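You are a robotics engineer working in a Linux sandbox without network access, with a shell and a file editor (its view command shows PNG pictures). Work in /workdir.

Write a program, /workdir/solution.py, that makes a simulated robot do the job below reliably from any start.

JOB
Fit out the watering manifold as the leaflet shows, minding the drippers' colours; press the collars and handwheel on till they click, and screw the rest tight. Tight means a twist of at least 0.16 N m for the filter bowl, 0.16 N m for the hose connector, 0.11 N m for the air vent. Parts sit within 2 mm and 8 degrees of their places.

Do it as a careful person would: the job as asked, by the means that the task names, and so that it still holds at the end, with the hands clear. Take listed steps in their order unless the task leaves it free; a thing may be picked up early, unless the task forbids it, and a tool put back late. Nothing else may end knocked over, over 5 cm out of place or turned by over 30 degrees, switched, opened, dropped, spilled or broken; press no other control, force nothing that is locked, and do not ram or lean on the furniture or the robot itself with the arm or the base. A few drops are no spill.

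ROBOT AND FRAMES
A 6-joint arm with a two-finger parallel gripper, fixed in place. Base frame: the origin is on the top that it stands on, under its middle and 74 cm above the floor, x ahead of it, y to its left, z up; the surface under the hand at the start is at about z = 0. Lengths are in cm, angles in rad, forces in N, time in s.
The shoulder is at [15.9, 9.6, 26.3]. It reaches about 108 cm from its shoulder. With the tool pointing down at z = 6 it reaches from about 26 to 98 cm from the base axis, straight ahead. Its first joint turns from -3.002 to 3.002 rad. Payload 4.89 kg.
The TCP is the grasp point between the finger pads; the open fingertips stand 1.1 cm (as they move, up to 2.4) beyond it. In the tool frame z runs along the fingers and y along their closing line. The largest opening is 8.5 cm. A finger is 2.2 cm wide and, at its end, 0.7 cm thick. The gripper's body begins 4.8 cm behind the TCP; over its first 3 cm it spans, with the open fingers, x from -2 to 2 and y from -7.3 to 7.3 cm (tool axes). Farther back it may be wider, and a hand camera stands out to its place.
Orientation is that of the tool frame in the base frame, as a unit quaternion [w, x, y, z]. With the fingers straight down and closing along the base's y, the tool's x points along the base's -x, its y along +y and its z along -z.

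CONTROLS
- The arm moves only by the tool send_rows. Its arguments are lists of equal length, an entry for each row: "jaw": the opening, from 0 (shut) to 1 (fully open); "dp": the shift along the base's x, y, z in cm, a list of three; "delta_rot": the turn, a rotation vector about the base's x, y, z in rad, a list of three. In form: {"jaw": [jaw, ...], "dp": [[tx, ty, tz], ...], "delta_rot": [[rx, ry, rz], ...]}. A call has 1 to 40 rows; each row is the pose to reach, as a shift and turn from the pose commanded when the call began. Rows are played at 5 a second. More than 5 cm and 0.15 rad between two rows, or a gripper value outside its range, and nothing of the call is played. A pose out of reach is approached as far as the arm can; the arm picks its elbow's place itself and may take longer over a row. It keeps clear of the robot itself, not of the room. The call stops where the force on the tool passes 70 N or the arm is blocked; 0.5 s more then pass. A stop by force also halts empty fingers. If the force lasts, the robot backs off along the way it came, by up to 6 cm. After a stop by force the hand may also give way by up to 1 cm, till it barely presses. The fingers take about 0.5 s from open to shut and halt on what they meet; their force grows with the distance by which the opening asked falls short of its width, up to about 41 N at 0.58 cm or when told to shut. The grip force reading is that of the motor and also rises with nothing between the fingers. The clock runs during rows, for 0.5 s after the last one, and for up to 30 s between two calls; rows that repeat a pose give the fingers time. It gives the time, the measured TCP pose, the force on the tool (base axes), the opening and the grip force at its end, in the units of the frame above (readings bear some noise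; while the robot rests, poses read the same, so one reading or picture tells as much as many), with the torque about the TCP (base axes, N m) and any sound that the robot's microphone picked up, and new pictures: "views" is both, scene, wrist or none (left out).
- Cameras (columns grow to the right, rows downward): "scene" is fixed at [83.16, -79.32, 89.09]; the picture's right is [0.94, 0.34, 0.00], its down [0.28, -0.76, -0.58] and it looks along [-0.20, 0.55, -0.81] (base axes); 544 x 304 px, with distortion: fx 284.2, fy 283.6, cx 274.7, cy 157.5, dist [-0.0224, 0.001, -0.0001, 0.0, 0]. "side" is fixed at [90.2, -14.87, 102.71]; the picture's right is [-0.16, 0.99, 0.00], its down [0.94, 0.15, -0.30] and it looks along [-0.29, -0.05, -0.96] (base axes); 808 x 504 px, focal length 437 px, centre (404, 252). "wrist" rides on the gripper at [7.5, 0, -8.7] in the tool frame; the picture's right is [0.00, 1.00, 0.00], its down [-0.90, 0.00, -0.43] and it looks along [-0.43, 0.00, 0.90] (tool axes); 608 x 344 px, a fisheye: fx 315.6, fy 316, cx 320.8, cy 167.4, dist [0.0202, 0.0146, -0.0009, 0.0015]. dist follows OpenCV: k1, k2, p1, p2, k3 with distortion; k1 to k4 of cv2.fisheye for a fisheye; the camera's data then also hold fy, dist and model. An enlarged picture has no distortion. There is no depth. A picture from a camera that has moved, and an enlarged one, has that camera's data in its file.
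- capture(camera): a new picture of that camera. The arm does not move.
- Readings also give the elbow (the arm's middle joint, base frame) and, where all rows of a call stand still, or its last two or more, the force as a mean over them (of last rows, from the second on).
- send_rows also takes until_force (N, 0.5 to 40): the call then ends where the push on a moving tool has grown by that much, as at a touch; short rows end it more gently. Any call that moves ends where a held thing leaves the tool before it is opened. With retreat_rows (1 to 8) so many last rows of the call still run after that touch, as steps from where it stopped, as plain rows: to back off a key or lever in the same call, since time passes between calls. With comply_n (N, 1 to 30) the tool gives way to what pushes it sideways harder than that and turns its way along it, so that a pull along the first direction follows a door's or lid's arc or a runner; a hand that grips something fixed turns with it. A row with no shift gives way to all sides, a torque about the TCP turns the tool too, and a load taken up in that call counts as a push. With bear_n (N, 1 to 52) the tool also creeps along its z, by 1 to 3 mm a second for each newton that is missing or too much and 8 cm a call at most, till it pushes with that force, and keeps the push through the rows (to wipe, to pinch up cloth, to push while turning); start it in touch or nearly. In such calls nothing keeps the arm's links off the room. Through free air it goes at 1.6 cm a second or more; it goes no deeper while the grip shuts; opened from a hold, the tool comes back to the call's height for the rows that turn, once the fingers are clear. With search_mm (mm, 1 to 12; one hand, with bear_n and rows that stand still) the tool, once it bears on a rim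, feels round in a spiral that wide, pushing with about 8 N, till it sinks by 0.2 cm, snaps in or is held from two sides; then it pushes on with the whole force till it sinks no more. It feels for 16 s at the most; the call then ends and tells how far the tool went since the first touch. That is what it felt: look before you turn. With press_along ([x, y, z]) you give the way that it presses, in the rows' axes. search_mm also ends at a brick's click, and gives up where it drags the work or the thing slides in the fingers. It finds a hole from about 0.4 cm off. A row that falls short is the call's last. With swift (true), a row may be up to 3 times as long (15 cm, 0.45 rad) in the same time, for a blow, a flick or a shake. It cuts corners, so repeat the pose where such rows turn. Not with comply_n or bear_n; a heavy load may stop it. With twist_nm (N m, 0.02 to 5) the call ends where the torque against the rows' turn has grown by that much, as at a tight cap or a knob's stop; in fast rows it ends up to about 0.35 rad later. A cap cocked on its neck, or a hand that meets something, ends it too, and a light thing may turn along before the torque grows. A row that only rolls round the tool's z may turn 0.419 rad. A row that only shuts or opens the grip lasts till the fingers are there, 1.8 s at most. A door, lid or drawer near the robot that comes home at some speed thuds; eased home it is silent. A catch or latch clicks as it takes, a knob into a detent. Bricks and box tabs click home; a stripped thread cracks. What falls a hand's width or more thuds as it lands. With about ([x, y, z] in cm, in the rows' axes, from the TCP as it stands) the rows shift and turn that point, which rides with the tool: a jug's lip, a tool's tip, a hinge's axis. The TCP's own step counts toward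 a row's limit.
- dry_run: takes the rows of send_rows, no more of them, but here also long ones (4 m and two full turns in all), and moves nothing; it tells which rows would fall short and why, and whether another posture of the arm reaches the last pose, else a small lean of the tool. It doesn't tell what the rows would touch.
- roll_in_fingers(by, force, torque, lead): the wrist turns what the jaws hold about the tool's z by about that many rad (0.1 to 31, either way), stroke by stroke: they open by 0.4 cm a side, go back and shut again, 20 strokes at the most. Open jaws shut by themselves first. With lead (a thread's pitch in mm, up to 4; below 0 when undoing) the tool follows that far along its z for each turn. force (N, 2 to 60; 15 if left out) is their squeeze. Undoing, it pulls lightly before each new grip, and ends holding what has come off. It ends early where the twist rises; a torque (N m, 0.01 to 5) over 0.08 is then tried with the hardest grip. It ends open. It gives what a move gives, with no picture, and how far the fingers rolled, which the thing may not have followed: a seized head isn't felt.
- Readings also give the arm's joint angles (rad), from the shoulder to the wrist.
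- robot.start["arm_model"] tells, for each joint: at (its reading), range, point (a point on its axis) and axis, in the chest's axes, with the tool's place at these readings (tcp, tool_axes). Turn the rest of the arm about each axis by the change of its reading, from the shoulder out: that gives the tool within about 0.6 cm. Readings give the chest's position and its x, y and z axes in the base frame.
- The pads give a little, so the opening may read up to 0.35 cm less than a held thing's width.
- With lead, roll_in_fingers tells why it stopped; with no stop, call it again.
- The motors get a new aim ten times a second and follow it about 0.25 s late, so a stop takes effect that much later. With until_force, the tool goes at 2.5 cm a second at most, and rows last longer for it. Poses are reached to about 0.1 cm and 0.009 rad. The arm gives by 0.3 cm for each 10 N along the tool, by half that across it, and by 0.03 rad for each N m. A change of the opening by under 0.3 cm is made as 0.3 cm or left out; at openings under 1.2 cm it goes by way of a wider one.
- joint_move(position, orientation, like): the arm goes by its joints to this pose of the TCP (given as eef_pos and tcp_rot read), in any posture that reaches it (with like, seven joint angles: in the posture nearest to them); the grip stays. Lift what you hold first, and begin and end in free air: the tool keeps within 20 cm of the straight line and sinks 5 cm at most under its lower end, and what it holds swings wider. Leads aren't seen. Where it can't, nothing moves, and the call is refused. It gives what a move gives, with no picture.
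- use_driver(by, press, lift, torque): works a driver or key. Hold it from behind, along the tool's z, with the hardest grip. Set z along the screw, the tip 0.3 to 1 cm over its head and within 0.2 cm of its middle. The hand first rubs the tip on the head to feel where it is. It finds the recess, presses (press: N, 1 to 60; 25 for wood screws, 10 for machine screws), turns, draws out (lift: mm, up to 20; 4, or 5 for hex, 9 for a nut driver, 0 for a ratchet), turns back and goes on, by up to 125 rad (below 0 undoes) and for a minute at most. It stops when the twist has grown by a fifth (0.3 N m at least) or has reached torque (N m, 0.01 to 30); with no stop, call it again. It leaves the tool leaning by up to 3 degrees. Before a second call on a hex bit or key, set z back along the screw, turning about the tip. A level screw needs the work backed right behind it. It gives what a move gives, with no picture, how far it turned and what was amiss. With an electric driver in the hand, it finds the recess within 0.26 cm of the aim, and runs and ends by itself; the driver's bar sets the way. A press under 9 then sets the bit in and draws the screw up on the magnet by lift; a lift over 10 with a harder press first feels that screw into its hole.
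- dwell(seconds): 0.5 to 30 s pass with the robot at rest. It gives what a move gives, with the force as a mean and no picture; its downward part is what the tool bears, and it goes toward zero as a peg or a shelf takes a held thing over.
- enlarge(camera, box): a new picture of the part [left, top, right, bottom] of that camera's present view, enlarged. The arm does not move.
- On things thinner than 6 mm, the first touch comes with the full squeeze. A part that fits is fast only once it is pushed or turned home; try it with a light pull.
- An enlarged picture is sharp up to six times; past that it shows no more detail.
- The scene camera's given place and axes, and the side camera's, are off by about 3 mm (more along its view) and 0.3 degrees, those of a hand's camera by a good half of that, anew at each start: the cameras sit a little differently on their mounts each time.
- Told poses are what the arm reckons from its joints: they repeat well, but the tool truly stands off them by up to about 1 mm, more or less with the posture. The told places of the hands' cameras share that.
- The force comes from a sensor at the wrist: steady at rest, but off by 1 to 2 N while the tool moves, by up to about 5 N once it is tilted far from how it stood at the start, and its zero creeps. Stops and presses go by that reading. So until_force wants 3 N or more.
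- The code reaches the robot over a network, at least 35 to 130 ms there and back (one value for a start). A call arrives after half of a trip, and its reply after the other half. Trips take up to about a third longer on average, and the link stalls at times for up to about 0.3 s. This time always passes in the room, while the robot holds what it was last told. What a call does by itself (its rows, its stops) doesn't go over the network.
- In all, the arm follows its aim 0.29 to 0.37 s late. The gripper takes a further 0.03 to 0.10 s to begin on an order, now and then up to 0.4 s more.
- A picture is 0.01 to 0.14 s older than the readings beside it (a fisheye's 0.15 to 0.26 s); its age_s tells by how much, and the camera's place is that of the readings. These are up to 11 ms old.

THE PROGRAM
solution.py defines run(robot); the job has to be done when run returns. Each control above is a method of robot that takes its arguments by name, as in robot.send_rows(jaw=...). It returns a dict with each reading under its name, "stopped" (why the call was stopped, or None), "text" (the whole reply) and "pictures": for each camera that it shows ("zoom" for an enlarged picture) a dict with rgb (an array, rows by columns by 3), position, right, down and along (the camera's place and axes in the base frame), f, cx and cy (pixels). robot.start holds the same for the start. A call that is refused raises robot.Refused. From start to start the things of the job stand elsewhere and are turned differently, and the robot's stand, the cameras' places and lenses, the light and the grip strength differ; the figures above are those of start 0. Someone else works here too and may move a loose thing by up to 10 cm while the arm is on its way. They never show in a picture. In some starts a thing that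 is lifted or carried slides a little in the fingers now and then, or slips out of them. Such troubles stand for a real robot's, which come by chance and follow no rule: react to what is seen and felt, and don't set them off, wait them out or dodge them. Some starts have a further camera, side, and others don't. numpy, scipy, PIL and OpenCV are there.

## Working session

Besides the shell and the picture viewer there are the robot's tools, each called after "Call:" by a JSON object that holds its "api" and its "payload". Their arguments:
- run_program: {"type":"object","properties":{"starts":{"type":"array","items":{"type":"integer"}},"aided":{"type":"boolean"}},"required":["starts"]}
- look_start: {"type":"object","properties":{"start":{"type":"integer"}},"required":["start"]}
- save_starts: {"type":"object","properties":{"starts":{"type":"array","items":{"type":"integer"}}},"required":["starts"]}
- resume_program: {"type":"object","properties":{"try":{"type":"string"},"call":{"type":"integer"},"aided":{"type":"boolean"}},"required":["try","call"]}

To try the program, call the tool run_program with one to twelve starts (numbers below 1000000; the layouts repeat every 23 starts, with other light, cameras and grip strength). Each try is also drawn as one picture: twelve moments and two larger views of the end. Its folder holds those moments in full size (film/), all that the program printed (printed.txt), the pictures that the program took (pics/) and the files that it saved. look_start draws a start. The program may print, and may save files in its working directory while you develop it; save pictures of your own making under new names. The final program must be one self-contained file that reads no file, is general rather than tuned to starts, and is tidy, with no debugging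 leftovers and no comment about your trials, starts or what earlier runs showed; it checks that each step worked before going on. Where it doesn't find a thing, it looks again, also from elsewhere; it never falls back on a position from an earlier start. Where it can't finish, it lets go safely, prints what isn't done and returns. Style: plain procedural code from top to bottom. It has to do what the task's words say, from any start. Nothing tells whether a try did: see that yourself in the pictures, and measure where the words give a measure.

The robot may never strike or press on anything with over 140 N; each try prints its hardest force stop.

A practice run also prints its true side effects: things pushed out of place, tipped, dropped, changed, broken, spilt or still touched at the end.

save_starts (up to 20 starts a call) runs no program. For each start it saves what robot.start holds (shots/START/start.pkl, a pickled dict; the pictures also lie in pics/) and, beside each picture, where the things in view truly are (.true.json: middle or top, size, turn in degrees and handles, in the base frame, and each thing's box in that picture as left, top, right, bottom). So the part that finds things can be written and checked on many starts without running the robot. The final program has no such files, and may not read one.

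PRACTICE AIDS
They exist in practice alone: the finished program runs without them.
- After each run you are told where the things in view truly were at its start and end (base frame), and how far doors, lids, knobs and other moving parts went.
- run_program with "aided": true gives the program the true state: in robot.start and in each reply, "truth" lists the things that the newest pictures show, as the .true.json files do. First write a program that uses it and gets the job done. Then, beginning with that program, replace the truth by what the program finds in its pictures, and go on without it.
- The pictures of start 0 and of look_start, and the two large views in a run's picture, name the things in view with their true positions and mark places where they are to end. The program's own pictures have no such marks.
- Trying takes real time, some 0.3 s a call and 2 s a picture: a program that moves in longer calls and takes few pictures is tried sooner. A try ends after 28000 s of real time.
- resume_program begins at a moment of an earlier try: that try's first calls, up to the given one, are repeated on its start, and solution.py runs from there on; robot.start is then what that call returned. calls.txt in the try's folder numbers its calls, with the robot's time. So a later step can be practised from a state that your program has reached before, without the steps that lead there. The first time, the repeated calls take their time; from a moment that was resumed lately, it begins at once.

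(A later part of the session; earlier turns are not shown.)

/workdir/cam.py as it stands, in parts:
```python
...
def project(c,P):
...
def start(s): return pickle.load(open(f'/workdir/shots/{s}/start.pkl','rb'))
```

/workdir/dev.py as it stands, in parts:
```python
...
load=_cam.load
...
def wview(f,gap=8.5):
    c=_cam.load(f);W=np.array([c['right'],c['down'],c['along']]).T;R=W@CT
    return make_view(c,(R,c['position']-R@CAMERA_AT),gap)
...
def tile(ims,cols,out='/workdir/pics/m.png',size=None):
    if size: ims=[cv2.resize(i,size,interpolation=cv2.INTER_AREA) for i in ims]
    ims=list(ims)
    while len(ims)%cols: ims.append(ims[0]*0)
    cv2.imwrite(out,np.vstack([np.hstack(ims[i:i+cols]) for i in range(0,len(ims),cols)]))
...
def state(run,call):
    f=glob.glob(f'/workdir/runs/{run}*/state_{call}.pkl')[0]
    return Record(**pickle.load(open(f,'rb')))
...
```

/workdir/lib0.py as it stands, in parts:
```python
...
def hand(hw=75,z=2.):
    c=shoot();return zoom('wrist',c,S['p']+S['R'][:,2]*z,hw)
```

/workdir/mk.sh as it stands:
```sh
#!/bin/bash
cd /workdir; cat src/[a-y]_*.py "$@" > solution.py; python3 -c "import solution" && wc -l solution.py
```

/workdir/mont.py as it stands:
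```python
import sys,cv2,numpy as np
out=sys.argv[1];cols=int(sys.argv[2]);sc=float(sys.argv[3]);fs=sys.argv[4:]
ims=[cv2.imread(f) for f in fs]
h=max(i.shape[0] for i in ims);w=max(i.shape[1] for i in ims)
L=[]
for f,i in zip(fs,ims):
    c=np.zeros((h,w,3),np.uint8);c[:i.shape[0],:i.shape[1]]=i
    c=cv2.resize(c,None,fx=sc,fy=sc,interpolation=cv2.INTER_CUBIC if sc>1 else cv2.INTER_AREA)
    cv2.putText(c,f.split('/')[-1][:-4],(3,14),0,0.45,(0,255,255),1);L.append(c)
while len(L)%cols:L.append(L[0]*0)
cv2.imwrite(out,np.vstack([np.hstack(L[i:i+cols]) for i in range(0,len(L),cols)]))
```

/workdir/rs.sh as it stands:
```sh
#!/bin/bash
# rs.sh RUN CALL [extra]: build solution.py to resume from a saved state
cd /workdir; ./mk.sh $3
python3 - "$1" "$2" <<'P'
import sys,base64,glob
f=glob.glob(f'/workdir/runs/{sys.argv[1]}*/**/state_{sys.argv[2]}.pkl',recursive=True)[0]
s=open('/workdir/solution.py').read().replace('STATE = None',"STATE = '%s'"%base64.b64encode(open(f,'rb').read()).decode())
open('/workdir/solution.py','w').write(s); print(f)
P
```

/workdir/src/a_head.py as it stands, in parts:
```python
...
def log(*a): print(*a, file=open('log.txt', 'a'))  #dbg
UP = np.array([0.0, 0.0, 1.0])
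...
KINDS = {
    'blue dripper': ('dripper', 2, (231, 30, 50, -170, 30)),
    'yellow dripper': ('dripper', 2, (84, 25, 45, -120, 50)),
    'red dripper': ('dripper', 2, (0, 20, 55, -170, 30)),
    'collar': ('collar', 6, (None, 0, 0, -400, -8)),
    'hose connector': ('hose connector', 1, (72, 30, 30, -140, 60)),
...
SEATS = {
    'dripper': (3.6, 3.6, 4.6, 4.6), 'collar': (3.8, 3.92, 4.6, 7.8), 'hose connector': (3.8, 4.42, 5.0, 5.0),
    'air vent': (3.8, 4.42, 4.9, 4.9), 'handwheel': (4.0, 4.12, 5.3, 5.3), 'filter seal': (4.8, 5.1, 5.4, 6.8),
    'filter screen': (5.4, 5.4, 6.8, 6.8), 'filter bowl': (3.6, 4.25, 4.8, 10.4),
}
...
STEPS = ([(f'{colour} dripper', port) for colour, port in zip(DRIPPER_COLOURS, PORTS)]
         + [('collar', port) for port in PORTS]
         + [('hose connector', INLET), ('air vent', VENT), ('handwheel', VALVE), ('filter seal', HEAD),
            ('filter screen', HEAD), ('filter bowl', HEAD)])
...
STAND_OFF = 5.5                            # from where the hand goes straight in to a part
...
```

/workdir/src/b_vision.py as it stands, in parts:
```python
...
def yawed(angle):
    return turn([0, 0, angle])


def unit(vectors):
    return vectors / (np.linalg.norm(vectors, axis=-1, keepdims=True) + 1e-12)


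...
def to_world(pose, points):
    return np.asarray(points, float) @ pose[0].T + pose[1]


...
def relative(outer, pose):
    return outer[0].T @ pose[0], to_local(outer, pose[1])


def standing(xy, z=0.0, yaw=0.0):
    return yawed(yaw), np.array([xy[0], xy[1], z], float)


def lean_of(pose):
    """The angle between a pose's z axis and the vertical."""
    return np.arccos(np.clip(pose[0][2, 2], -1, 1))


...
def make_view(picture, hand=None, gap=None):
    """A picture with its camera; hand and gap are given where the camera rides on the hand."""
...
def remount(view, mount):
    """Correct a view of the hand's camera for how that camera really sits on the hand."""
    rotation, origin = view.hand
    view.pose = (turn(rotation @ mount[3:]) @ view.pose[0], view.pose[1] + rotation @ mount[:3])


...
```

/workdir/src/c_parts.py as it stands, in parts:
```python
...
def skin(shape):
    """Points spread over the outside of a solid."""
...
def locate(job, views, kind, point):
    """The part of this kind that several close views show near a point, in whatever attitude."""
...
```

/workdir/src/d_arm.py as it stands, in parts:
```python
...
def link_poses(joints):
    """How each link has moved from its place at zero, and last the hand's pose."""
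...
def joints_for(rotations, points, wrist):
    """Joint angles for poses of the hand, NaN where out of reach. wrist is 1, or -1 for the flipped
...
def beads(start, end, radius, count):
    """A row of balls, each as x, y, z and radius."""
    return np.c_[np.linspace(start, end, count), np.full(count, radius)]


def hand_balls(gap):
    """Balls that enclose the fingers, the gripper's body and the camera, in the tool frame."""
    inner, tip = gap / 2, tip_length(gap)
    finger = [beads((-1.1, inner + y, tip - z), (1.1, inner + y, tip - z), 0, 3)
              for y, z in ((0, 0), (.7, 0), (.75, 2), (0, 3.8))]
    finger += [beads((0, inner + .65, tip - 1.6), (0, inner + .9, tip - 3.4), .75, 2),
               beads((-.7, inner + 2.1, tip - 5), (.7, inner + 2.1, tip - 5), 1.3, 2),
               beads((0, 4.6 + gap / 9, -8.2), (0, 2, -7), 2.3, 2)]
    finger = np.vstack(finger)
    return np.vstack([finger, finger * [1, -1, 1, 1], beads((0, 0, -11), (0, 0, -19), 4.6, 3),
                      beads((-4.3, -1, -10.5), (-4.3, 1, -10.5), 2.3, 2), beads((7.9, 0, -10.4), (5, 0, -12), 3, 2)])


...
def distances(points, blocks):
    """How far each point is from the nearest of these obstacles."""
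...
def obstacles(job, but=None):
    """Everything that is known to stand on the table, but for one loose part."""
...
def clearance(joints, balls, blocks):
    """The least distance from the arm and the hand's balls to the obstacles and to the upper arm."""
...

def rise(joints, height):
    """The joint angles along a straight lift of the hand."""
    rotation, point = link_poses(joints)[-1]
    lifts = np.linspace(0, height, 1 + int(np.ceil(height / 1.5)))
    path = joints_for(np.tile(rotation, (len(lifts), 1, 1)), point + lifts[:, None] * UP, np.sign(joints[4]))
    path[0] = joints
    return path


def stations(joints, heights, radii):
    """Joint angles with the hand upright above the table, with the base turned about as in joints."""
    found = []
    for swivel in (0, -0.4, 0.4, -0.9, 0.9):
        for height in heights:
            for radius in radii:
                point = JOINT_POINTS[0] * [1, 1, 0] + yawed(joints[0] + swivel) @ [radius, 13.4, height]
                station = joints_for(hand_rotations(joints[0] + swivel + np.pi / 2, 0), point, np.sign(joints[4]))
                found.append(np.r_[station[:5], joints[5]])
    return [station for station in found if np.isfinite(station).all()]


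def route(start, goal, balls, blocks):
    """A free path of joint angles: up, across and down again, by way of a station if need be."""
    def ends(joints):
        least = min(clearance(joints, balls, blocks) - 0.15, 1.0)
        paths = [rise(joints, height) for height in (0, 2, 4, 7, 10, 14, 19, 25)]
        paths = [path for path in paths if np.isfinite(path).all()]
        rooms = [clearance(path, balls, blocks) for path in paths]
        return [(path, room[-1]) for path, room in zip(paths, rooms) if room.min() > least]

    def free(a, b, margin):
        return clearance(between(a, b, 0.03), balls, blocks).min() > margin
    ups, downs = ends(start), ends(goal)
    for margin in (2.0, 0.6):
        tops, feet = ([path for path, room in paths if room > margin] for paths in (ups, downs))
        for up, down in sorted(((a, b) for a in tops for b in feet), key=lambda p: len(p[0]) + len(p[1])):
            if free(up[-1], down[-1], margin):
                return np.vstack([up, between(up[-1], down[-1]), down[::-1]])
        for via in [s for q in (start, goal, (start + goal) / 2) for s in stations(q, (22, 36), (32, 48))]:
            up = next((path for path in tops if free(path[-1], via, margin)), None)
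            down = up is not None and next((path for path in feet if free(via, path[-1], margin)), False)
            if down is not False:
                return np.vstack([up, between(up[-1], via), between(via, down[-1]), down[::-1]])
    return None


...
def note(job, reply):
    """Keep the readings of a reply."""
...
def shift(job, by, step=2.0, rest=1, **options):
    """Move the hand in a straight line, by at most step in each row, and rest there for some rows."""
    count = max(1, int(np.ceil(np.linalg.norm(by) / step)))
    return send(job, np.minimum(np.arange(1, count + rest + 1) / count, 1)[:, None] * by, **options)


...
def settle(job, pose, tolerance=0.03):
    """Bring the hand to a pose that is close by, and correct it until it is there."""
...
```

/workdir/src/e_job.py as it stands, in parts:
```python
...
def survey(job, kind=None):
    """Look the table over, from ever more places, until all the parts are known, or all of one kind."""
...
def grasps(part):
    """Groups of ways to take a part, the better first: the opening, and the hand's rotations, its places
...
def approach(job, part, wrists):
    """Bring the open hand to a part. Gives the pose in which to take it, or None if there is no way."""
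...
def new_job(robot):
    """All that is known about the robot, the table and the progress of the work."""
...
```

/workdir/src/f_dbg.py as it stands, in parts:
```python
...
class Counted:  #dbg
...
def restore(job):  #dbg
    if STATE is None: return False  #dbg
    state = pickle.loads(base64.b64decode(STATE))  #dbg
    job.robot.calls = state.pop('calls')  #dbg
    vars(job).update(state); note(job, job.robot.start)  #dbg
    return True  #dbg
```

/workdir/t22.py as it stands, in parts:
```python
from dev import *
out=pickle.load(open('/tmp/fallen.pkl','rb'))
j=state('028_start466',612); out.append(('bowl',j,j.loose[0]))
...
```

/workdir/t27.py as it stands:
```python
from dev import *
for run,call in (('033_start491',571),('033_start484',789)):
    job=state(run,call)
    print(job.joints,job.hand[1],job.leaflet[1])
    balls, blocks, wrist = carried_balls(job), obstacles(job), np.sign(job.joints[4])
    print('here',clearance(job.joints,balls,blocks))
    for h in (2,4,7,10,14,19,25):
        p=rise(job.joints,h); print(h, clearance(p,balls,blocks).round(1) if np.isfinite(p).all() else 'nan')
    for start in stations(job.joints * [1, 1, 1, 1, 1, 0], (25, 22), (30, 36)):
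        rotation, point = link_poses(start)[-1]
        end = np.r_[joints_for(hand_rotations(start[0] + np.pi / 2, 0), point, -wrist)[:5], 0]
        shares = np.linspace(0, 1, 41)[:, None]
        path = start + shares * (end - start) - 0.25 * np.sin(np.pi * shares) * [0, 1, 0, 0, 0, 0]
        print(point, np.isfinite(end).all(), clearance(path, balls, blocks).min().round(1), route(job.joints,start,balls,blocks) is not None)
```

View /workdir/pics/m.png

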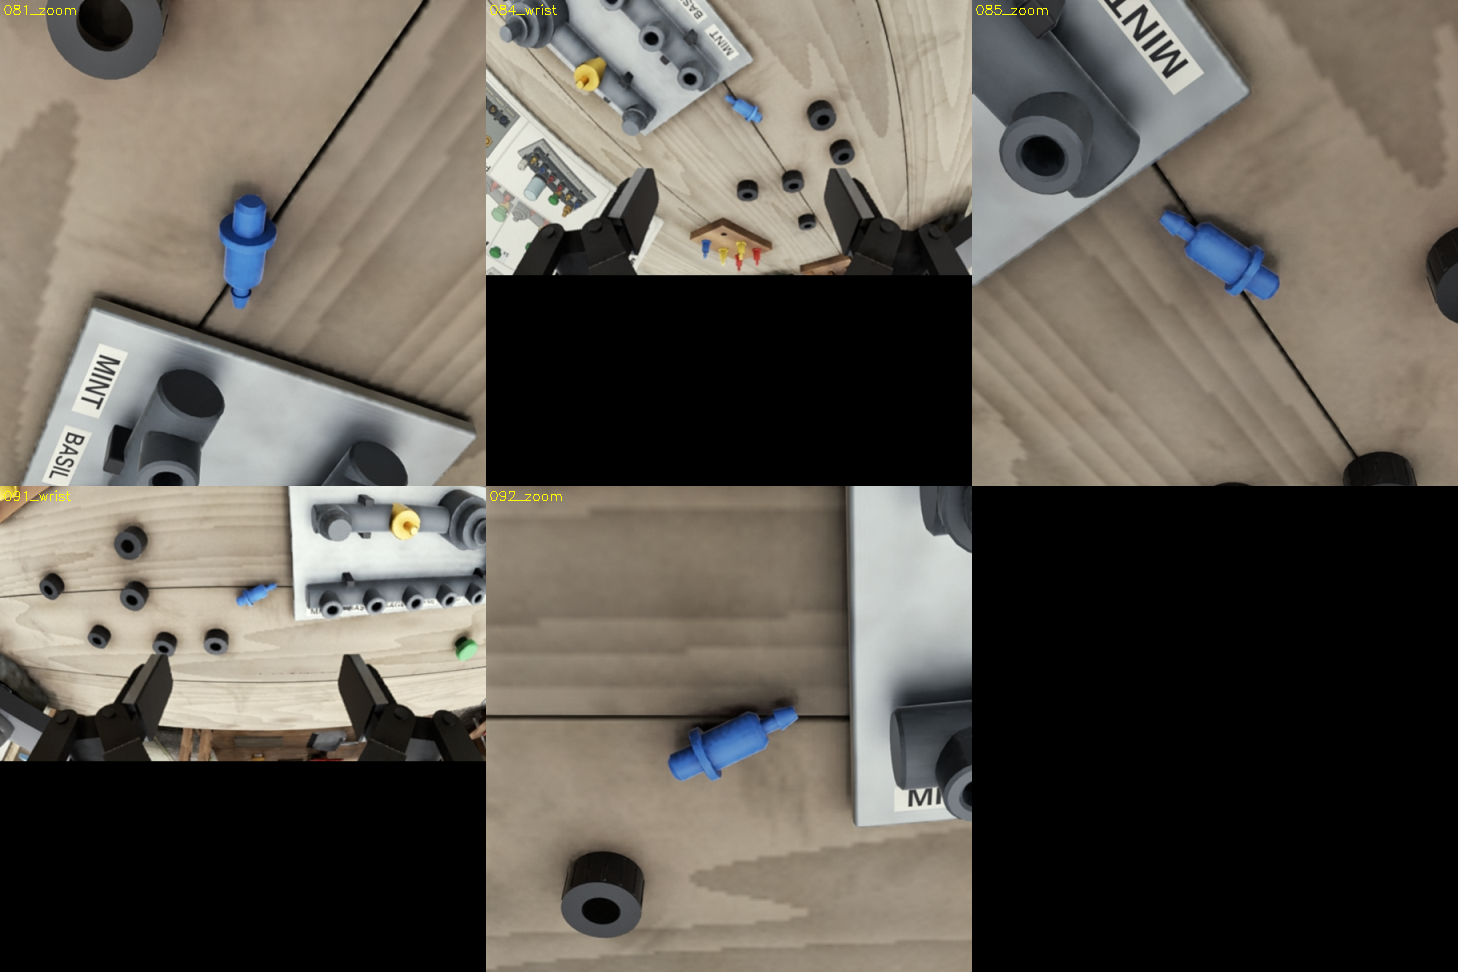

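```bash
cd /workdir && cat > exp/touch.py <<'P'


def run(robot):
    robot = Counted(robot)
    job = new_job(robot)
    restore(job)
    survey(job, 'blue dripper')
    part = min((p for p in job.loose if p.kind == 'blue dripper'), key=lambda p: -lean_of(p.pose))
    pose = approach(job, part, (1,))
    settle(job, (pose[0], pose[1] - STAND_OFF * pose[0][:, 2]), 0.06)
    r0 = note(job, job.robot.dwell(seconds=0.5))
    r = shift(job, pose[1] - job.hand[1], 0.2, until_force=6)
    r = note(job, job.robot.dwell(seconds=0.5))
    print('short by', (pose[1] - job.hand[1]) @ pose[0], 'gap', job.gap)
    for k in range(3):
        F = (np.array(r['wrist_force']) - r0['wrist_force']) @ job.hand[0]; M = (np.array(r['moment']) - r0['moment']) @ job.hand[0]
        print('F tool', F, 'M tool', M, 'closest point on line', 100 * np.cross(F, M) / (F @ F))
        shift(job, 0.12 * pose[0][:, 2]); r = note(job, job.robot.dwell(seconds=0.5))
    for name in ('scene', 'side'):
        pic = robot.start['pictures'].get(name) or job.robot.capture(camera=name)['pictures'][name]
        view = make_view(pic); c = project(view, job.hand[1] - 5 * pose[0][:, 2])
        job.robot.enlarge(camera=name, box=[int(c[0] - 45), int(c[1] - 45), int(c[0] + 45), int(c[1] + 45)])
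    print('balls', relative(job.manifold, job.hand))
    b = hand_balls(job.gap); d = np.minimum(distances(to_world(job.hand, b[:, :3]), obstacles(job, but=part)), to_world(job.hand, b[:, :3])[:, 2]) - b[:, 3]
    for k in np.argsort(d)[:5]: print(b[k], d[k])
P
./rs.sh 033_start487 59 exp/touch.py
```

```text
1916 solution.py
/workdir/runs/033_start487/state_59.pkl
```

Call:
{"api": "resume_program", "payload": {"try": "033_start487", "call": 59}}

```text
start 487: the program ran to its end; ended at 118 s after 38 calls; force stops 0; side effects: dm base is still touched; picture: runs/034_start487/film.png
truly, at the start (base frame, cm): watering manifold middle [70.7, -32.4, 3.4], turned -39.0 degrees; blue dripper middle [51.9, -0.4, 2.7], turned -32.0 degrees; yellow dripper middle [48.3, 1.8, 2.7], turned -32.0 degrees; red dripper middle [44.8, 4.1, 2.7], turned -32.0 degrees; red dripper middle [47.1, 7.8, 2.7], turned -32.0 degrees; blue dripper middle [54.2, 3.3, 2.7], turned -32.0 degrees; yellow dripper middle [50.7, 5.6, 2.7], turned -32.0 degrees; filter seal middle [80.5, -51.0, 0.4], turned -64.0 degrees; filter screen middle [93.3, -34.7, 2.5], turned -41.0 degrees; locking collar middle [36.4, -14.5, 0.8], turned -53.0 degrees; locking collar middle [42.2, -21.7, 0.8], turned -38.0 degrees; locking collar middle [47.2, -25.9, 0.8], turned -66.0 degrees; locking collar middle [39.4, -6.1, 0.8], turned -80.0 degrees; locking collar middle [51.1, -12.1, 0.8], turned -56.0 degrees; locking collar middle [46.0, -15.4, 0.8], turned -11.0 degrees; filter bowl middle [98.0, -40.9, 3.9], turned -80.0 degrees
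truly, at the end (base frame, cm): watering manifold middle [70.7, -32.4, 3.4], turned -39.0 degrees; blue dripper middle [55.1, -24.5, 0.7], turned -109.0 degrees; yellow dripper middle [48.3, 1.8, 2.7], turned -32.0 degrees; red dripper middle [44.8, 4.1, 2.7], turned -32.0 degrees; red dripper middle [47.1, 7.8, 2.7], turned -32.0 degrees; blue dripper middle [54.2, 3.3, 2.7], turned -32.0 degrees; yellow dripper middle [50.7, 5.6, 2.7], turned -32.0 degrees; filter seal middle [80.5, -51.0, 0.4], turned -64.0 degrees; filter screen middle [93.3, -34.7, 2.5], turned -41.0 degrees; locking collar middle [36.4, -14.5, 0.8], turned -53.0 degrees; locking collar middle [42.2, -21.7, 0.8], turned -38.0 degrees; locking collar middle [47.2, -25.9, 0.8], turned -66.0 degrees; locking collar middle [39.4, -6.1, 0.8], turned -80.0 degrees; locking collar middle [51.1, -12.1, 0.8], turned -56.0 degrees; locking collar middle [46.0, -15.4, 0.8], turned -11.0 degrees; filter bowl middle [98.0, -40.9, 3.9], turned -80.0 degrees
short by [-0.136 -0.008  0.913] gap 3.08
F tool [ 3.111 -0.733  0.598] M tool [-0.056 -0.058  0.071] closest point on line [-0.165 -2.401 -2.085]
F tool [ 4.522  1.629 -1.67 ] M tool [ 0.046 -0.141  0.047] closest point on line [-0.616 -1.114 -2.753]
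F tool [ 6.026  0.593 -3.721] M tool [ 0.08  -0.215  0.095] closest point on line [-1.474 -1.724 -2.663]
balls (array([[-0.666, -0.324, -0.672],
       [-0.227,  0.946, -0.23 ],
       [ 0.71 , -0.001, -0.704]]), array([-15.339,  -3.042,   3.36 ]))
[-0.7   -3.64  -2.657  1.3  ] 0.37707389743202935
[-1.1   -1.54  -1.457  0.   ] 0.7401681828519688
[-1.1    2.24   2.343  0.   ] 0.9283758688295602
[-1.1    1.54   2.343  0.   ] 0.9287498337480886
[-1.1   -1.54   2.343  0.   ] 0.9303952793896131
```

```bash
cd /workdir && python3 - <<'P'
s=open('src/d_arm.py').read()
s=s.replace("""    finger += [beads((0, inner + .65, tip - 1.6)""","""    finger += [beads((x, inner + .7, tip - 5.1), (x, 1.3, -8), .8, 3) for x in (-1.25, 1.25)]
    finger += [beads((0, inner + .65, tip - 1.6)""")
open('src/d_arm.py','w').write(s)
P
awk '/^== 17 /{p=1} p' runs/033_start487/log.txt | cut -c1-200 | head -40; ls runs/033_start487/pics | grep png | grep "^1[0-9][0-9][0-9]_" | sort -n | tail -22 | tr '\n' ' '
```

```text
== 17 ('fit_part', 'filter bowl') call 1279 t 1951.2
  approach 1.4 6.6
  again 0.78 0.51 [-0.232  0.033 -0.   ] False
  gripped filter bowl [ 98.013 -40.92   -0.   ] gap 4.76 38.4 [-0.12  2.09  0.32] tilt 0.49 axis [-0.465 -0.002 -0.885] 1.695
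  lifted 4.76 [2.585 0.    6.594] 0.48 True 3
  ** DROP filter bowl 9 21 [69.42, -29.0, 21.91] local [-3.056  1.81  21.91 ]
      stopped the held thing left the tool 1970.1 [ 69.43 -29.    21.9 ]
SETBACK the filter bowl has left the fingers 1291
== 17 ('fit_part', 'filter bowl') call 1291 t 1964.6
  suspect [ 70.68 -32.75   1.4 ] 0.37
  suspect [ 62.43 -26.     1.4 ] 0.47
  suspect [ 74.68 -36.25   1.4 ] 0.55
  suspect [ 55.43 -25.5    1.4 ] 0.39
  suspect [ 81.18 -42.25   1.4 ] 0.52
  suspect [ 75.506 -30.75    4.   ] 0.35
  suspect [ 63.433 -26.179   2.   ] 0.48
  suspect [ 67.742 -29.596   2.   ] 0.54
  suspect [ 72.051 -33.014   2.   ] 0.31
  suspect [ 76.361 -36.431   2.   ] 0.54
  examined filter bowl [ 77.063 -36.229   6.537] lean 1.92 0.52 [7.425 0.895 6.537]
SETBACK there is no free way to the filter bowl 1321
== 17 ('fit_part', 'filter bowl') call 1321 t 2010.4
  suspect [ 75.563 -36.229   1.4  ] 0.68
  suspect [ 66.313 -29.229   1.4  ] 0.32
  suspect [ 75.506 -30.75    4.   ] 0.5
  suspect [ 63.433 -26.179   2.   ] 0.33
  suspect [ 67.742 -29.596   2.   ] 0.34
  suspect [ 72.051 -33.014   2.   ] 0.42
  suspect [ 76.361 -36.431   2.   ] 0.52
  examined filter bowl [ 77.152 -37.588   6.221] lean 1.03 0.42 [ 8.339 -0.115  6.221]
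  examined filter bowl [ 77.12  -36.352   6.633] lean 1.97 0.68 [7.546 0.834 6.633]
SETBACK there is no free way to the filter bowl 1360
== 17 ('fit_part', 'filter bowl') call 1360 t 2059.6
  suspect [ 76.12  -36.852   1.4  ] 0.61
  suspect [ 63.37  -26.602   1.4  ] 0.45
  suspect [100.12  -62.352   1.4  ] 0.42
  suspect [102.87  -60.102   1.4  ] 0.23
  suspect [ 75.506 -30.75    4.   ] 0.39
  suspect [ 63.433 -26.179   2.   ] 0.36
  suspect [ 67.742 -29.596   2.   ] 0.3
1417_zoom.png 1421_wrist.png 1422_zoom.png 1425_wrist.png 1426_zoom.png 1433_wrist.png 1434_zoom.png 1435_zoom.png 1436_zoom.png 1437_zoom.png 1438_zoom.png 1439_zoom.png 1440_zoom.png 1441_zoom.png 1442_zoom.png 1445_wrist.png 1446_zoom.png 1449_wrist.png 1450_zoom.png 1454_wrist.png 1455_zoom.png 1462_wrist.png 
```

```bash
cd /workdir && P=runs/033_start487/pics; python3 mont.py pics/m.png 3 0.7 $P/1446_zoom.png $P/1450_zoom.png $P/1455_zoom.png
```

```text
(no output)
```

View /workdir/pics/m.png

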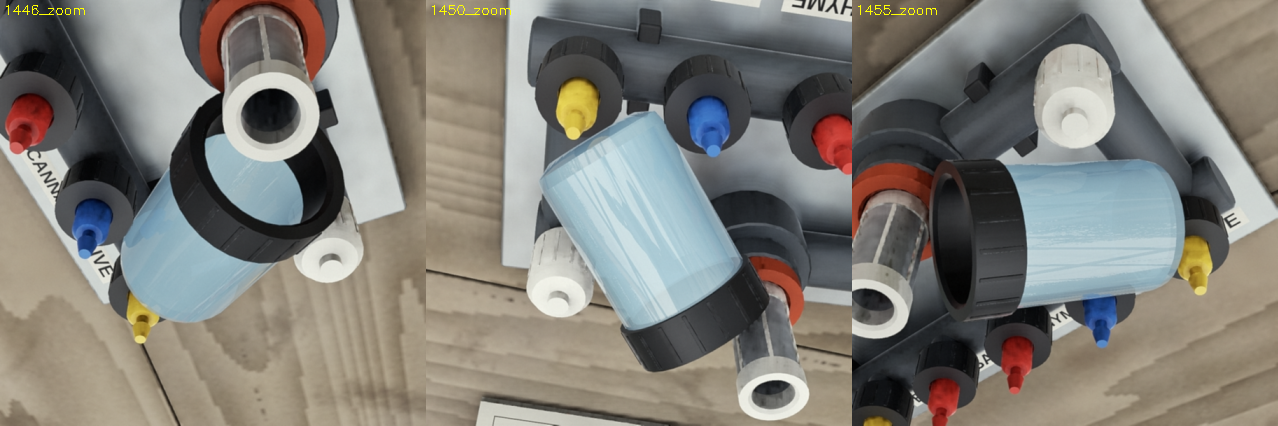

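```bash
cd /workdir && cat > t28.py <<'P'
from dev import *
job=state('033_start487',1360)
part=Record(kind='filter bowl',shape='filter bowl',merit=1)
P='runs/033_start487/pics/'
views=[wview(P+n) for n in ('1446_zoom.png','1450_zoom.png','1455_zoom.png')] if 0 else None
views=[]
for n,w in (('1446_zoom','1445_wrist'),('1450_zoom','1449_wrist'),('1455_zoom','1454_wrist')):
    v=wview(P+n+'.png'); remount(v,job.mount); v.wood=wview(P+w+'.png').wood; views.append(v)
job.loose=[]
part=locate(job,views,'filter bowl',np.array([77.1,-36.3,6]))
print(relative(job.manifold,part.pose), part.merit)
pickle.dump(part,open('/tmp/bowl.pkl','wb'))
blocks=obstacles(job)
for n,(opening,(rotations,stops,costs)) in enumerate(grasps(part)):
    best=[]
    for wrist in (1,-1):
        J=joints_for(np.repeat(rotations[:,None],stops.shape[1],1),stops,wrist); ok=np.flatnonzero(np.isfinite(J).all((1,2)))
        if len(ok):
            c=clearance(J[ok],hand_balls(opening),blocks).min(1); k=ok[c.argmax()]; best.append((c.max().round(2),relative((rotations[k],stops[k,-1]),part.pose)[1]))
    print(n,opening,len(costs),best)
P
python3 t28.py
```

```text
(array([[ 0.246, -0.752,  0.612],
       [-0.308, -0.659, -0.686],
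       [ 0.919, -0.02 , -0.394]]), array([5.168, 3.505, 8.153])) 0.6706516681320016
0 6.58 120 []
1 5.88 120 []
2 6.38 390 [(np.float64(-0.03), array([ 2.664, -0.619, -2.846])), (np.float64(-0.37), array([ 2.429,  0.31 , -3.252]))]
3 5.58 390 [(np.float64(-0.02), array([ 2.664, -0.619, -2.846])), (np.float64(-0.16), array([-2.429, -0.31 , -3.252]))]
```

```bash
cd /workdir && cat > lg.sh <<'P'
#!/bin/bash
# lg.sh RUN 'regex of step numbers': compact log
grep -v "^    \(push\|off\|down\|roll\)\|^  seat\|heard snap\|stopped the held\|heard thud" runs/$1*/log.txt | awk -v re="^== ($2) " '/^== /{p=($0 ~ re)} p' | python3 -c "
import sys,re
run=[]
for l in sys.stdin:
    l=re.sub(r'(\d+\.\d\d)\d+',r'\1',re.sub(r' +',' ',l.rstrip())).replace('[ ','[').replace(' ]',']')
    if l.startswith(' suspect'): run.append(l.split()[-1]); continue
    if run: print(' suspects',' '.join(run)); run=[]
    if l.startswith(' held') and 'SLID' not in l: continue
    print(l[:190])
"
P
chmod +x lg.sh; ./lg.sh 033_start494 '7|12|13|16|17'
```

```text
== 7 ('fit_part', 'collar') call 260 t 351.0
 approach 0.0 4.6
 again 0.96 0.5 [0.04 0.04 -0.] False
 gripped collar [27.81 23.23 -0.] gap 2.67 38.6 [0.43 -0.25 0.1] tilt 0.0 axis [-0.00 -0.00 -1.] -1.57
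 lifted 2.67 [0.00 0. 2.81] 0.0 True 0
 ** DROP collar 5 8 [32.01, 10.39, 15.91] local [-6.29 -3.38 15.91]
SETBACK the collar has left the fingers 272
== 7 ('fit_part', 'collar') call 272 t 363.7
 suspects 0.86
 examined collar [31.82 15.92 1.90] lean 3.14 0.83 [-10.07 0.66 1.90]
 approach 16.9 4.0
 again 0.65 0.47 [0.06 0.02 -0.] False
 gripped collar [31.89 15.94 2.70] gap 2.75 38.4 [1.14 -0.28 0.04] tilt 0.32 axis [0.31 0.00 0.95] -1.75
 lifted 2.75 [0.57 0. 1.08] -2.82 True 3
 set down [-0.00 38.95 1.72] lean 3.14 tilt 0.32 low 0.11 0.0
 examined collar [0.01 38.89 0.80] lean 3.14 0.89 [-49.14 -2.91 0.80]
 approach 15.0 4.0
 again 0.9 0.79 [-0.00 -0.01 -0.] False
 gripped collar [0.00 38.87 1.60] gap 2.75 38.7 [0.59 0.28 -2.19] tilt 0.95 axis [-0.82 -0. 0.57] -2.51
 lifted 2.75 [0.05 0. 1.61] 2.18 True 3
 set down [0.65 38.62 1.42] lean 1.57 tilt 0.6 low 0.0 0.0
 examined collar [-0.15 38.88 1.41] lean 1.57 1.02 [-49.26 -3.02 1.41]
 approach 4.6 4.2
 again 0.79 0.51 [-0.12 0.05 -0.] False
 gripped collar [0.40 38.53 1.41] gap 2.88 38.5 [0.89 0.84 -0.25] tilt 0.64 axis [0.79 0.17 -0.58] -2.11
 lifted 2.88 [-1.08 0. 2.63] -0.93 True 3
 set down [0.02 38.99 0.34] lean 0.0 tilt 0.93 low 0.34 0.0
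 approach 0.0 4.6
 again 0.94 0.65 [0.1 0.19 -0.] False
 gripped collar [0.12 39.19 -0.] gap 2.75 38.6 [-0.03 -0.89 0.26] tilt 0.01 axis [0.00 -0.00 -1.] -1.57
 lifted 2.75 [-0.00 0. 2.81] -0.01 True 0
 inspect [-0.02 0.06 -0.11] 0.87
== 12 ('fit_part', 'hose connector') call 526 t 761.9
 approach 0.0 4.6
 again 1.14 0.49 [0.01 0.00 -0.] False
 gripped hose connector [51.60 -5.61 -0.] gap 2.8 38.8 [0.26 -1.29 -0.1] tilt 0.0 axis [0.00 -0.00 -1.] -1.56
 lifted 2.8 [0.01 0. 2.8] -0.0 True 0
 ** DROP hose connector 6 12 [41.4, 12.87, 14.34] local [-0.84 4.65 14.34]
SETBACK the hose connector has left the fingers 538
== 12 ('fit_part', 'hose connector') call 538 t 774.3
 suspects 1.07
 examined hose connector [44.02 3.60 2.31] lean 1.89 0.91 [7.18 -0.67 2.31]
 drag [-1.89 1.62 -0.]
 suspects 1.12
 examined hose connector [42.96 4.43 2.30] lean 1.89 0.91 [5.83 -0.73 2.30]
 approach 38.5 5.1
 again 0.84 0.43 [0.09 0.09 -0.] False
 gripped hose connector [41.76 5.92 2.94] gap 1.75 38.7 [0. 3.73 15.18] tilt 0.47 axis [0.07 0.94 0.31] 1.92
 lifted 1.73 [0.60 -1.90 1.54] -2.91 False 3
 set down [50.10 -10.39 2.78] lean 1.9 tilt 0.46 low 0.92 0.0
 examined hose connector [50.89 -13.07 1.21] lean 1.9 1.04 [23.25 -8.84 1.21]
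 approach 4.3 4.2
 again 0.91 0.41 [0.00 -0.00 -0.] False
 gripped hose connector [49.85 -11.48 1.86] gap 2.75 39.1 [-1.58 -1.55 0.31] tilt 0.96 axis [-0.80 -0.00 -0.59] 1.34
 lifted 2.75 [1.1 0. 2.74] 0.94 True 3
 set down [50.95 -12.01 -0.01] lean 0.0 tilt 0.93 low -0.02 0.0
 approach 0.0 4.6
 again 1.07 0.57 [-0.03 0.04 -0.] False
 gripped hose connector [50.91 -11.97 -0.] gap 2.8 38.2 [-0.39 -0.07 1.71] tilt 0.0 axis [0. 0. -1.] 1.57
 lifted 2.8 [0.01 0. 2.86] -0.0 True 0
 inspect [0.01 0.02 -0.01] 1.11
== 13 ('fit_part', 'air vent') call 667 t 1069.7
 approach 0.0 4.3
 again 0.95 0.59 [0.01 0.04 -0.] False
 gripped air vent [61.53 -2.76 -0.] gap 2.48 39.4 [0.42 -0.42 0.06] tilt 0.01 axis [0.00 0.00 -1.] 1.57
 lifted 2.48 [-0.04 0. 3.18] -0.01 True 0
 ** DROP air vent 3 6 [52.22, 3.52, 12.33] local [13.49 4.69 12.33]
SETBACK the air vent has left the fingers 679
== 13 ('fit_part', 'air vent') call 679 t 1083.5
 suspects 0.73 0.5 0.54 0.74 0.48 0.49 0.52 0.38
 examined air vent [43.72 -3.10 1.50] lean 1.98 0.4 [11.37 -5.86 1.50]
 examined air vent [51.93 5.50 1.09] lean 2.36 0.38 [11.97 6.01 1.09]
 suspects 0.71 0.52 0.49 0.58 0.36 0.69 0.27 0.58
 examined air vent [52.06 5.56 0.78] lean 2.47 0.35 [12.04 6.14 0.78]
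 examined air vent [52.06 5.41 0.97] lean 2.79 0.37 [12.14 6.03 0.97]
 suspects 0.9
 examined air vent [64.74 -6.43 1.26] lean 1.57 0.92 [29.48 5.31 1.26]
 approach 4.1 3.9
 again 0.9 0.73 [0.00 0.02 -0.] False
 gripped air vent [65.95 -7.54 1.26] gap 2.52 39.1 [1.17 0.74 -0.32] tilt 0.65 axis [0.78 0.17 -0.59] 1.76
 lifted 2.52 [-1.30 -0. 2.93] -0.93 True 3
 set down [53.97 -8.97 0.22] lean 0.0 tilt 0.92 low 0.22 0.0
 approach 0.0 4.3
 again 0.98 0.57 [0.02 -0.05 -0.] False
 gripped air vent [53.99 -9.02 -0.] gap 2.48 38.9 [0.11 -0.45 -0.08] tilt 0.0 axis [-0.00 -0.00 -1.] 1.56
 lifted 2.48 [0.00 0. 3.16] 0.0 True 0
 inspect [0.04 -0.04 -0.04] 0.84
== 16 ('fit_part', 'filter screen') call 897 t 1486.2
 approach 0.0 4.2
 again 1.1 1.1 [-0.15 0.59 -0.] False
 gripped filter screen [58.01 8.70 -0.] gap 2.35 38.7 [0.22 -1.38 0.38] tilt 0.0 axis [0.00 0.00 -1.] 1.57
 lifted 2.35 [-0.02 0. 5.57] -0.0 True 0
 ** DROP filter screen 3 7 [50.69, 9.36, 15.66] local [8.46 8.23 15.66]
SETBACK the filter screen has left the fingers 909
== 16 ('fit_part', 'filter screen') call 909 t 1498.5
 suspects 0.46 0.59 0.48 0.47 0.45 0.49 0.33 0.48 0.47
 examined filter screen [51.54 6.08 1.51] lean 1.32 0.35 [11.25 6.32 1.51]
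 suspects 0.54 0.49 1.04
 examined filter screen [51.56 4.24 1.58] lean 1.51 0.32 [12.47 4.93 1.58]
 examined filter screen [51.30 6.16 1.29] lean 1.49 0.47 [11.01 6.22 1.29]
 suspects 0.49 0.28 0.56 0.51 0.41 0.39 0.45 0.34 0.37 0.5
 examined filter screen [51.36 4.26 1.18] lean 1.23 0.36 [12.30 4.82 1.18]
 examined filter screen [50.12 3.17 3.94] lean 1.1 0.26 [12.08 3.19 3.94]
 suspects 0.38 0.5 0.53 0.4 0.46
 examined filter screen [51.38 6.21 1.17] lean 1.37 0.46 [11.04 6.31 1.17]
 examined filter screen [45.23 -3.11 1.60] lean 1.0 0.34 [12.49 -4.76 1.60]
 suspects 1.09
 examined filter screen [62.92 8.91 1.21] lean 1.57 1.06 [18.00 15.90 1.21]
 approach 12.9 3.6
 again 1.02 1.01 [-0.04 0.01 -0.] False
 gripped filter screen [65.33 8.41 1.21] gap 2.4 38.6 [0.04 -0.73 0.99] tilt 0.0 axis [1. -0.00 -0.00] 1.57
 lifted 2.4 [-4.03 0. 1.83] -1.57 True 3
 set down [59.50 -9.08 1.19] lean 1.57 tilt 0.01 low -0.01 0.0
 examined filter screen [57.05 -9.02 1.21] lean 1.57 1.0 [25.29 -1.49 1.21]
 approach 2.6 3.8
 again 0.84 0.84 [0.24 -0.05 -0.] False
 gripped filter screen [54.79 -9.07 1.21] gap 2.4 39.0 [-0.45 -1.19 1.92] tilt 0.81 axis [0.69 0. -0.71] 1.79
 lifted 2.4 [-2.86 -0. 4.90] -0.77 True 3
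 set down [57.01 -8.97 0.34] lean 0.0 tilt 0.77 low 0.34 0.0
 approach 0.0 4.2
 again 1.05 1.05 [-0.06 -0.11 -0.] False
 gripped filter screen [56.94 -9.09 -0.] gap 2.27 38.9 [0.04 -0.75 0.44] tilt 0.01 axis [0.00 0.00 -1.] 1.56
 lifted 2.27 [-0.02 0. 5.63] -0.01 True 0
 inspect [0.05 0.00 -0.06] 0.92
== 17 ('fit_part', 'filter bowl') call 1138 t 1813.3
 approach 0.0 6.6
 again 0.93 0.58 [-0.00 0.05 -0.] False
 gripped filter bowl [66.86 2.62 -0.] gap 4.75 39.1 [-0.48 -0.32 2.84] tilt 0.0 axis [0.00 0. -1.] 1.57
 lifted 4.75 [-0.07 0. 6.35] -0.0 True 0
 ** DROP filter bowl 3 11 [58.23, 6.1, 17.34] local [16.34 10.61 17.34]
SETBACK the filter bowl has left the fingers 1151
== 17 ('fit_part', 'filter bowl') call 1151 t 1827.3
 suspects 0.52 0.78 0.52 0.58 0.57 0.52 0.55
 examined filter bowl [70.34 4.80 2.54] lean 1.61 0.81 [26.36 17.53 2.54]
 approach 2.8 6.6
 again 0.86 0.72 [0.00 0.04 0.] False
 gripped filter bowl [66.50 4.42 2.69] gap 4.65 37.8 [-0.43 -1.1 1.58] tilt 0.64 axis [-0.82 0.00 -0.56] 1.68
 lifted 4.65 [4.49 0. 4.85] 0.97 True 3
 set down [65.96 2.96 0.05] lean 0.0 tilt 0.97 low 0.05 0.0
 approach 0.0 6.6
 again 0.93 0.6 [-0.10 -0.09 -0.] False
 gripped filter bowl [65.85 2.87 -0.] gap 4.8 39.0 [-0.51 -0.59 1.21] tilt 0.0 axis [0.00 -0.00 -1.] 1.56
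 lifted 4.8 [-0.05 0. 6.34] -0.0 True 0
 inspect [0.00 -0.00 -0.08] 0.73
```

```bash
cd /workdir && python3 - <<'P'
s=open('src/d_arm.py').read()
old=s[s.index("def rise(joints, height):"):s.index("def stations(")]
new='''def straight(joints, way):
    """The joint angles along a straight shift of the hand."""
    rotation, point = link_poses(joints)[-1]
    shares = np.linspace(0, 1, 1 + int(np.ceil(np.linalg.norm(way) / 1.5)))[:, None]
    path = joints_for(np.tile(rotation, (len(shares), 1, 1)), point + shares * way, np.sign(joints[4]))
    path[0] = joints
    return path


def exits(joints, balls, blocks):
    """Straight paths that come no closer to anything, each with the room at its end: upward, and
    aslant where that does not lead into the open."""
    least, found = min(clearance(joints, balls, blocks) - 0.15, 1.0), []
    for way in [UP] + [unit(yawed(k * np.pi / 4) @ [1, 0, slope]) for slope in (2, 0.5) for k in range(8)]:
        for length in (0, 2, 4, 7, 10, 14, 19, 25):
            path = straight(joints, length * way)
            rooms = clearance(path, balls, blocks)
            if not rooms.min() > least:
                break
            found.append((path, rooms[-1]))
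        if any(room > 2 for _, room in found):
            break
    return found


'''
s=s.replace(old,new)
old=s[s.index("    def ends(joints):"):s.index("    def free(a, b, margin):")]
s=s.replace(old,'')
s=s.replace("ups, downs = ends(start), ends(goal)","ups, downs = exits(start, balls, blocks), exits(goal, balls, blocks)")
open('src/d_arm.py','w').write(s)
P
sed -i 's/p=rise(job.joints,h)/p=straight(job.joints,h*UP)/' t27.py; python3 t27.py | grep -c True.*True; python3 - <<'P'
from dev import *
out=pickle.load(open('/tmp/fallen.pkl','rb'))
for name,job,part in out:
    job.fitted=[(KINDS[k][0],standing(at,SEATS[KINDS[k][0]][0])) for k,at in STEPS[:[k for k,_ in STEPS].index(part.kind)]]
    j=Record(**vars(job)); j.loose=[]; j.rack=[]
    d=distances(to_world(part.pose,skin(part.shape)),obstacles(j))
    print(name,part.kind,d.min().round(2),np.percentile(d,5).round(2),end=' | ')
P
```

```text
30
466/0 blue dripper 0.14 0.34 | 466/1 collar 0.0 0.0 | 466/2 hose connector 3.6 4.14 | 466/4 handwheel 0.01 0.24 | 466/5 filter seal -0.95 -0.74 | 466/6 filter screen 0.0 0.02 | 466/8 collar -0.03 0.02 | 466/9 yellow dripper 1.65 1.69 | 466/10 collar 0.66 0.97 | 466/11 red dripper 0.01 0.05 | 467/0 blue dripper 0.02 0.13 | 467/1 collar 2.58 2.88 | 467/2 hose connector 4.92 5.17 | 467/6 filter screen 0.0 0.06 | 467/8 collar 10.81 11.11 | 467/9 yellow dripper 8.18 8.32 | 467/10 collar 5.83 5.85 | 467/11 red dripper 0.02 0.12 | 469/0 blue dripper 0.02 0.13 | 469/1 collar 2.97 3.22 | 469/2 hose connector 0.16 0.5 | 469/4 handwheel 0.72 0.91 | 469/5 filter seal -0.12 0.07 | 469/6 filter screen 0.0 0.05 | 469/8 collar 2.3 2.32 | 469/9 yellow dripper 0.02 0.12 | 469/10 collar 2.98 3.23 | 469/11 red dripper 5.69 6.13 | 
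```

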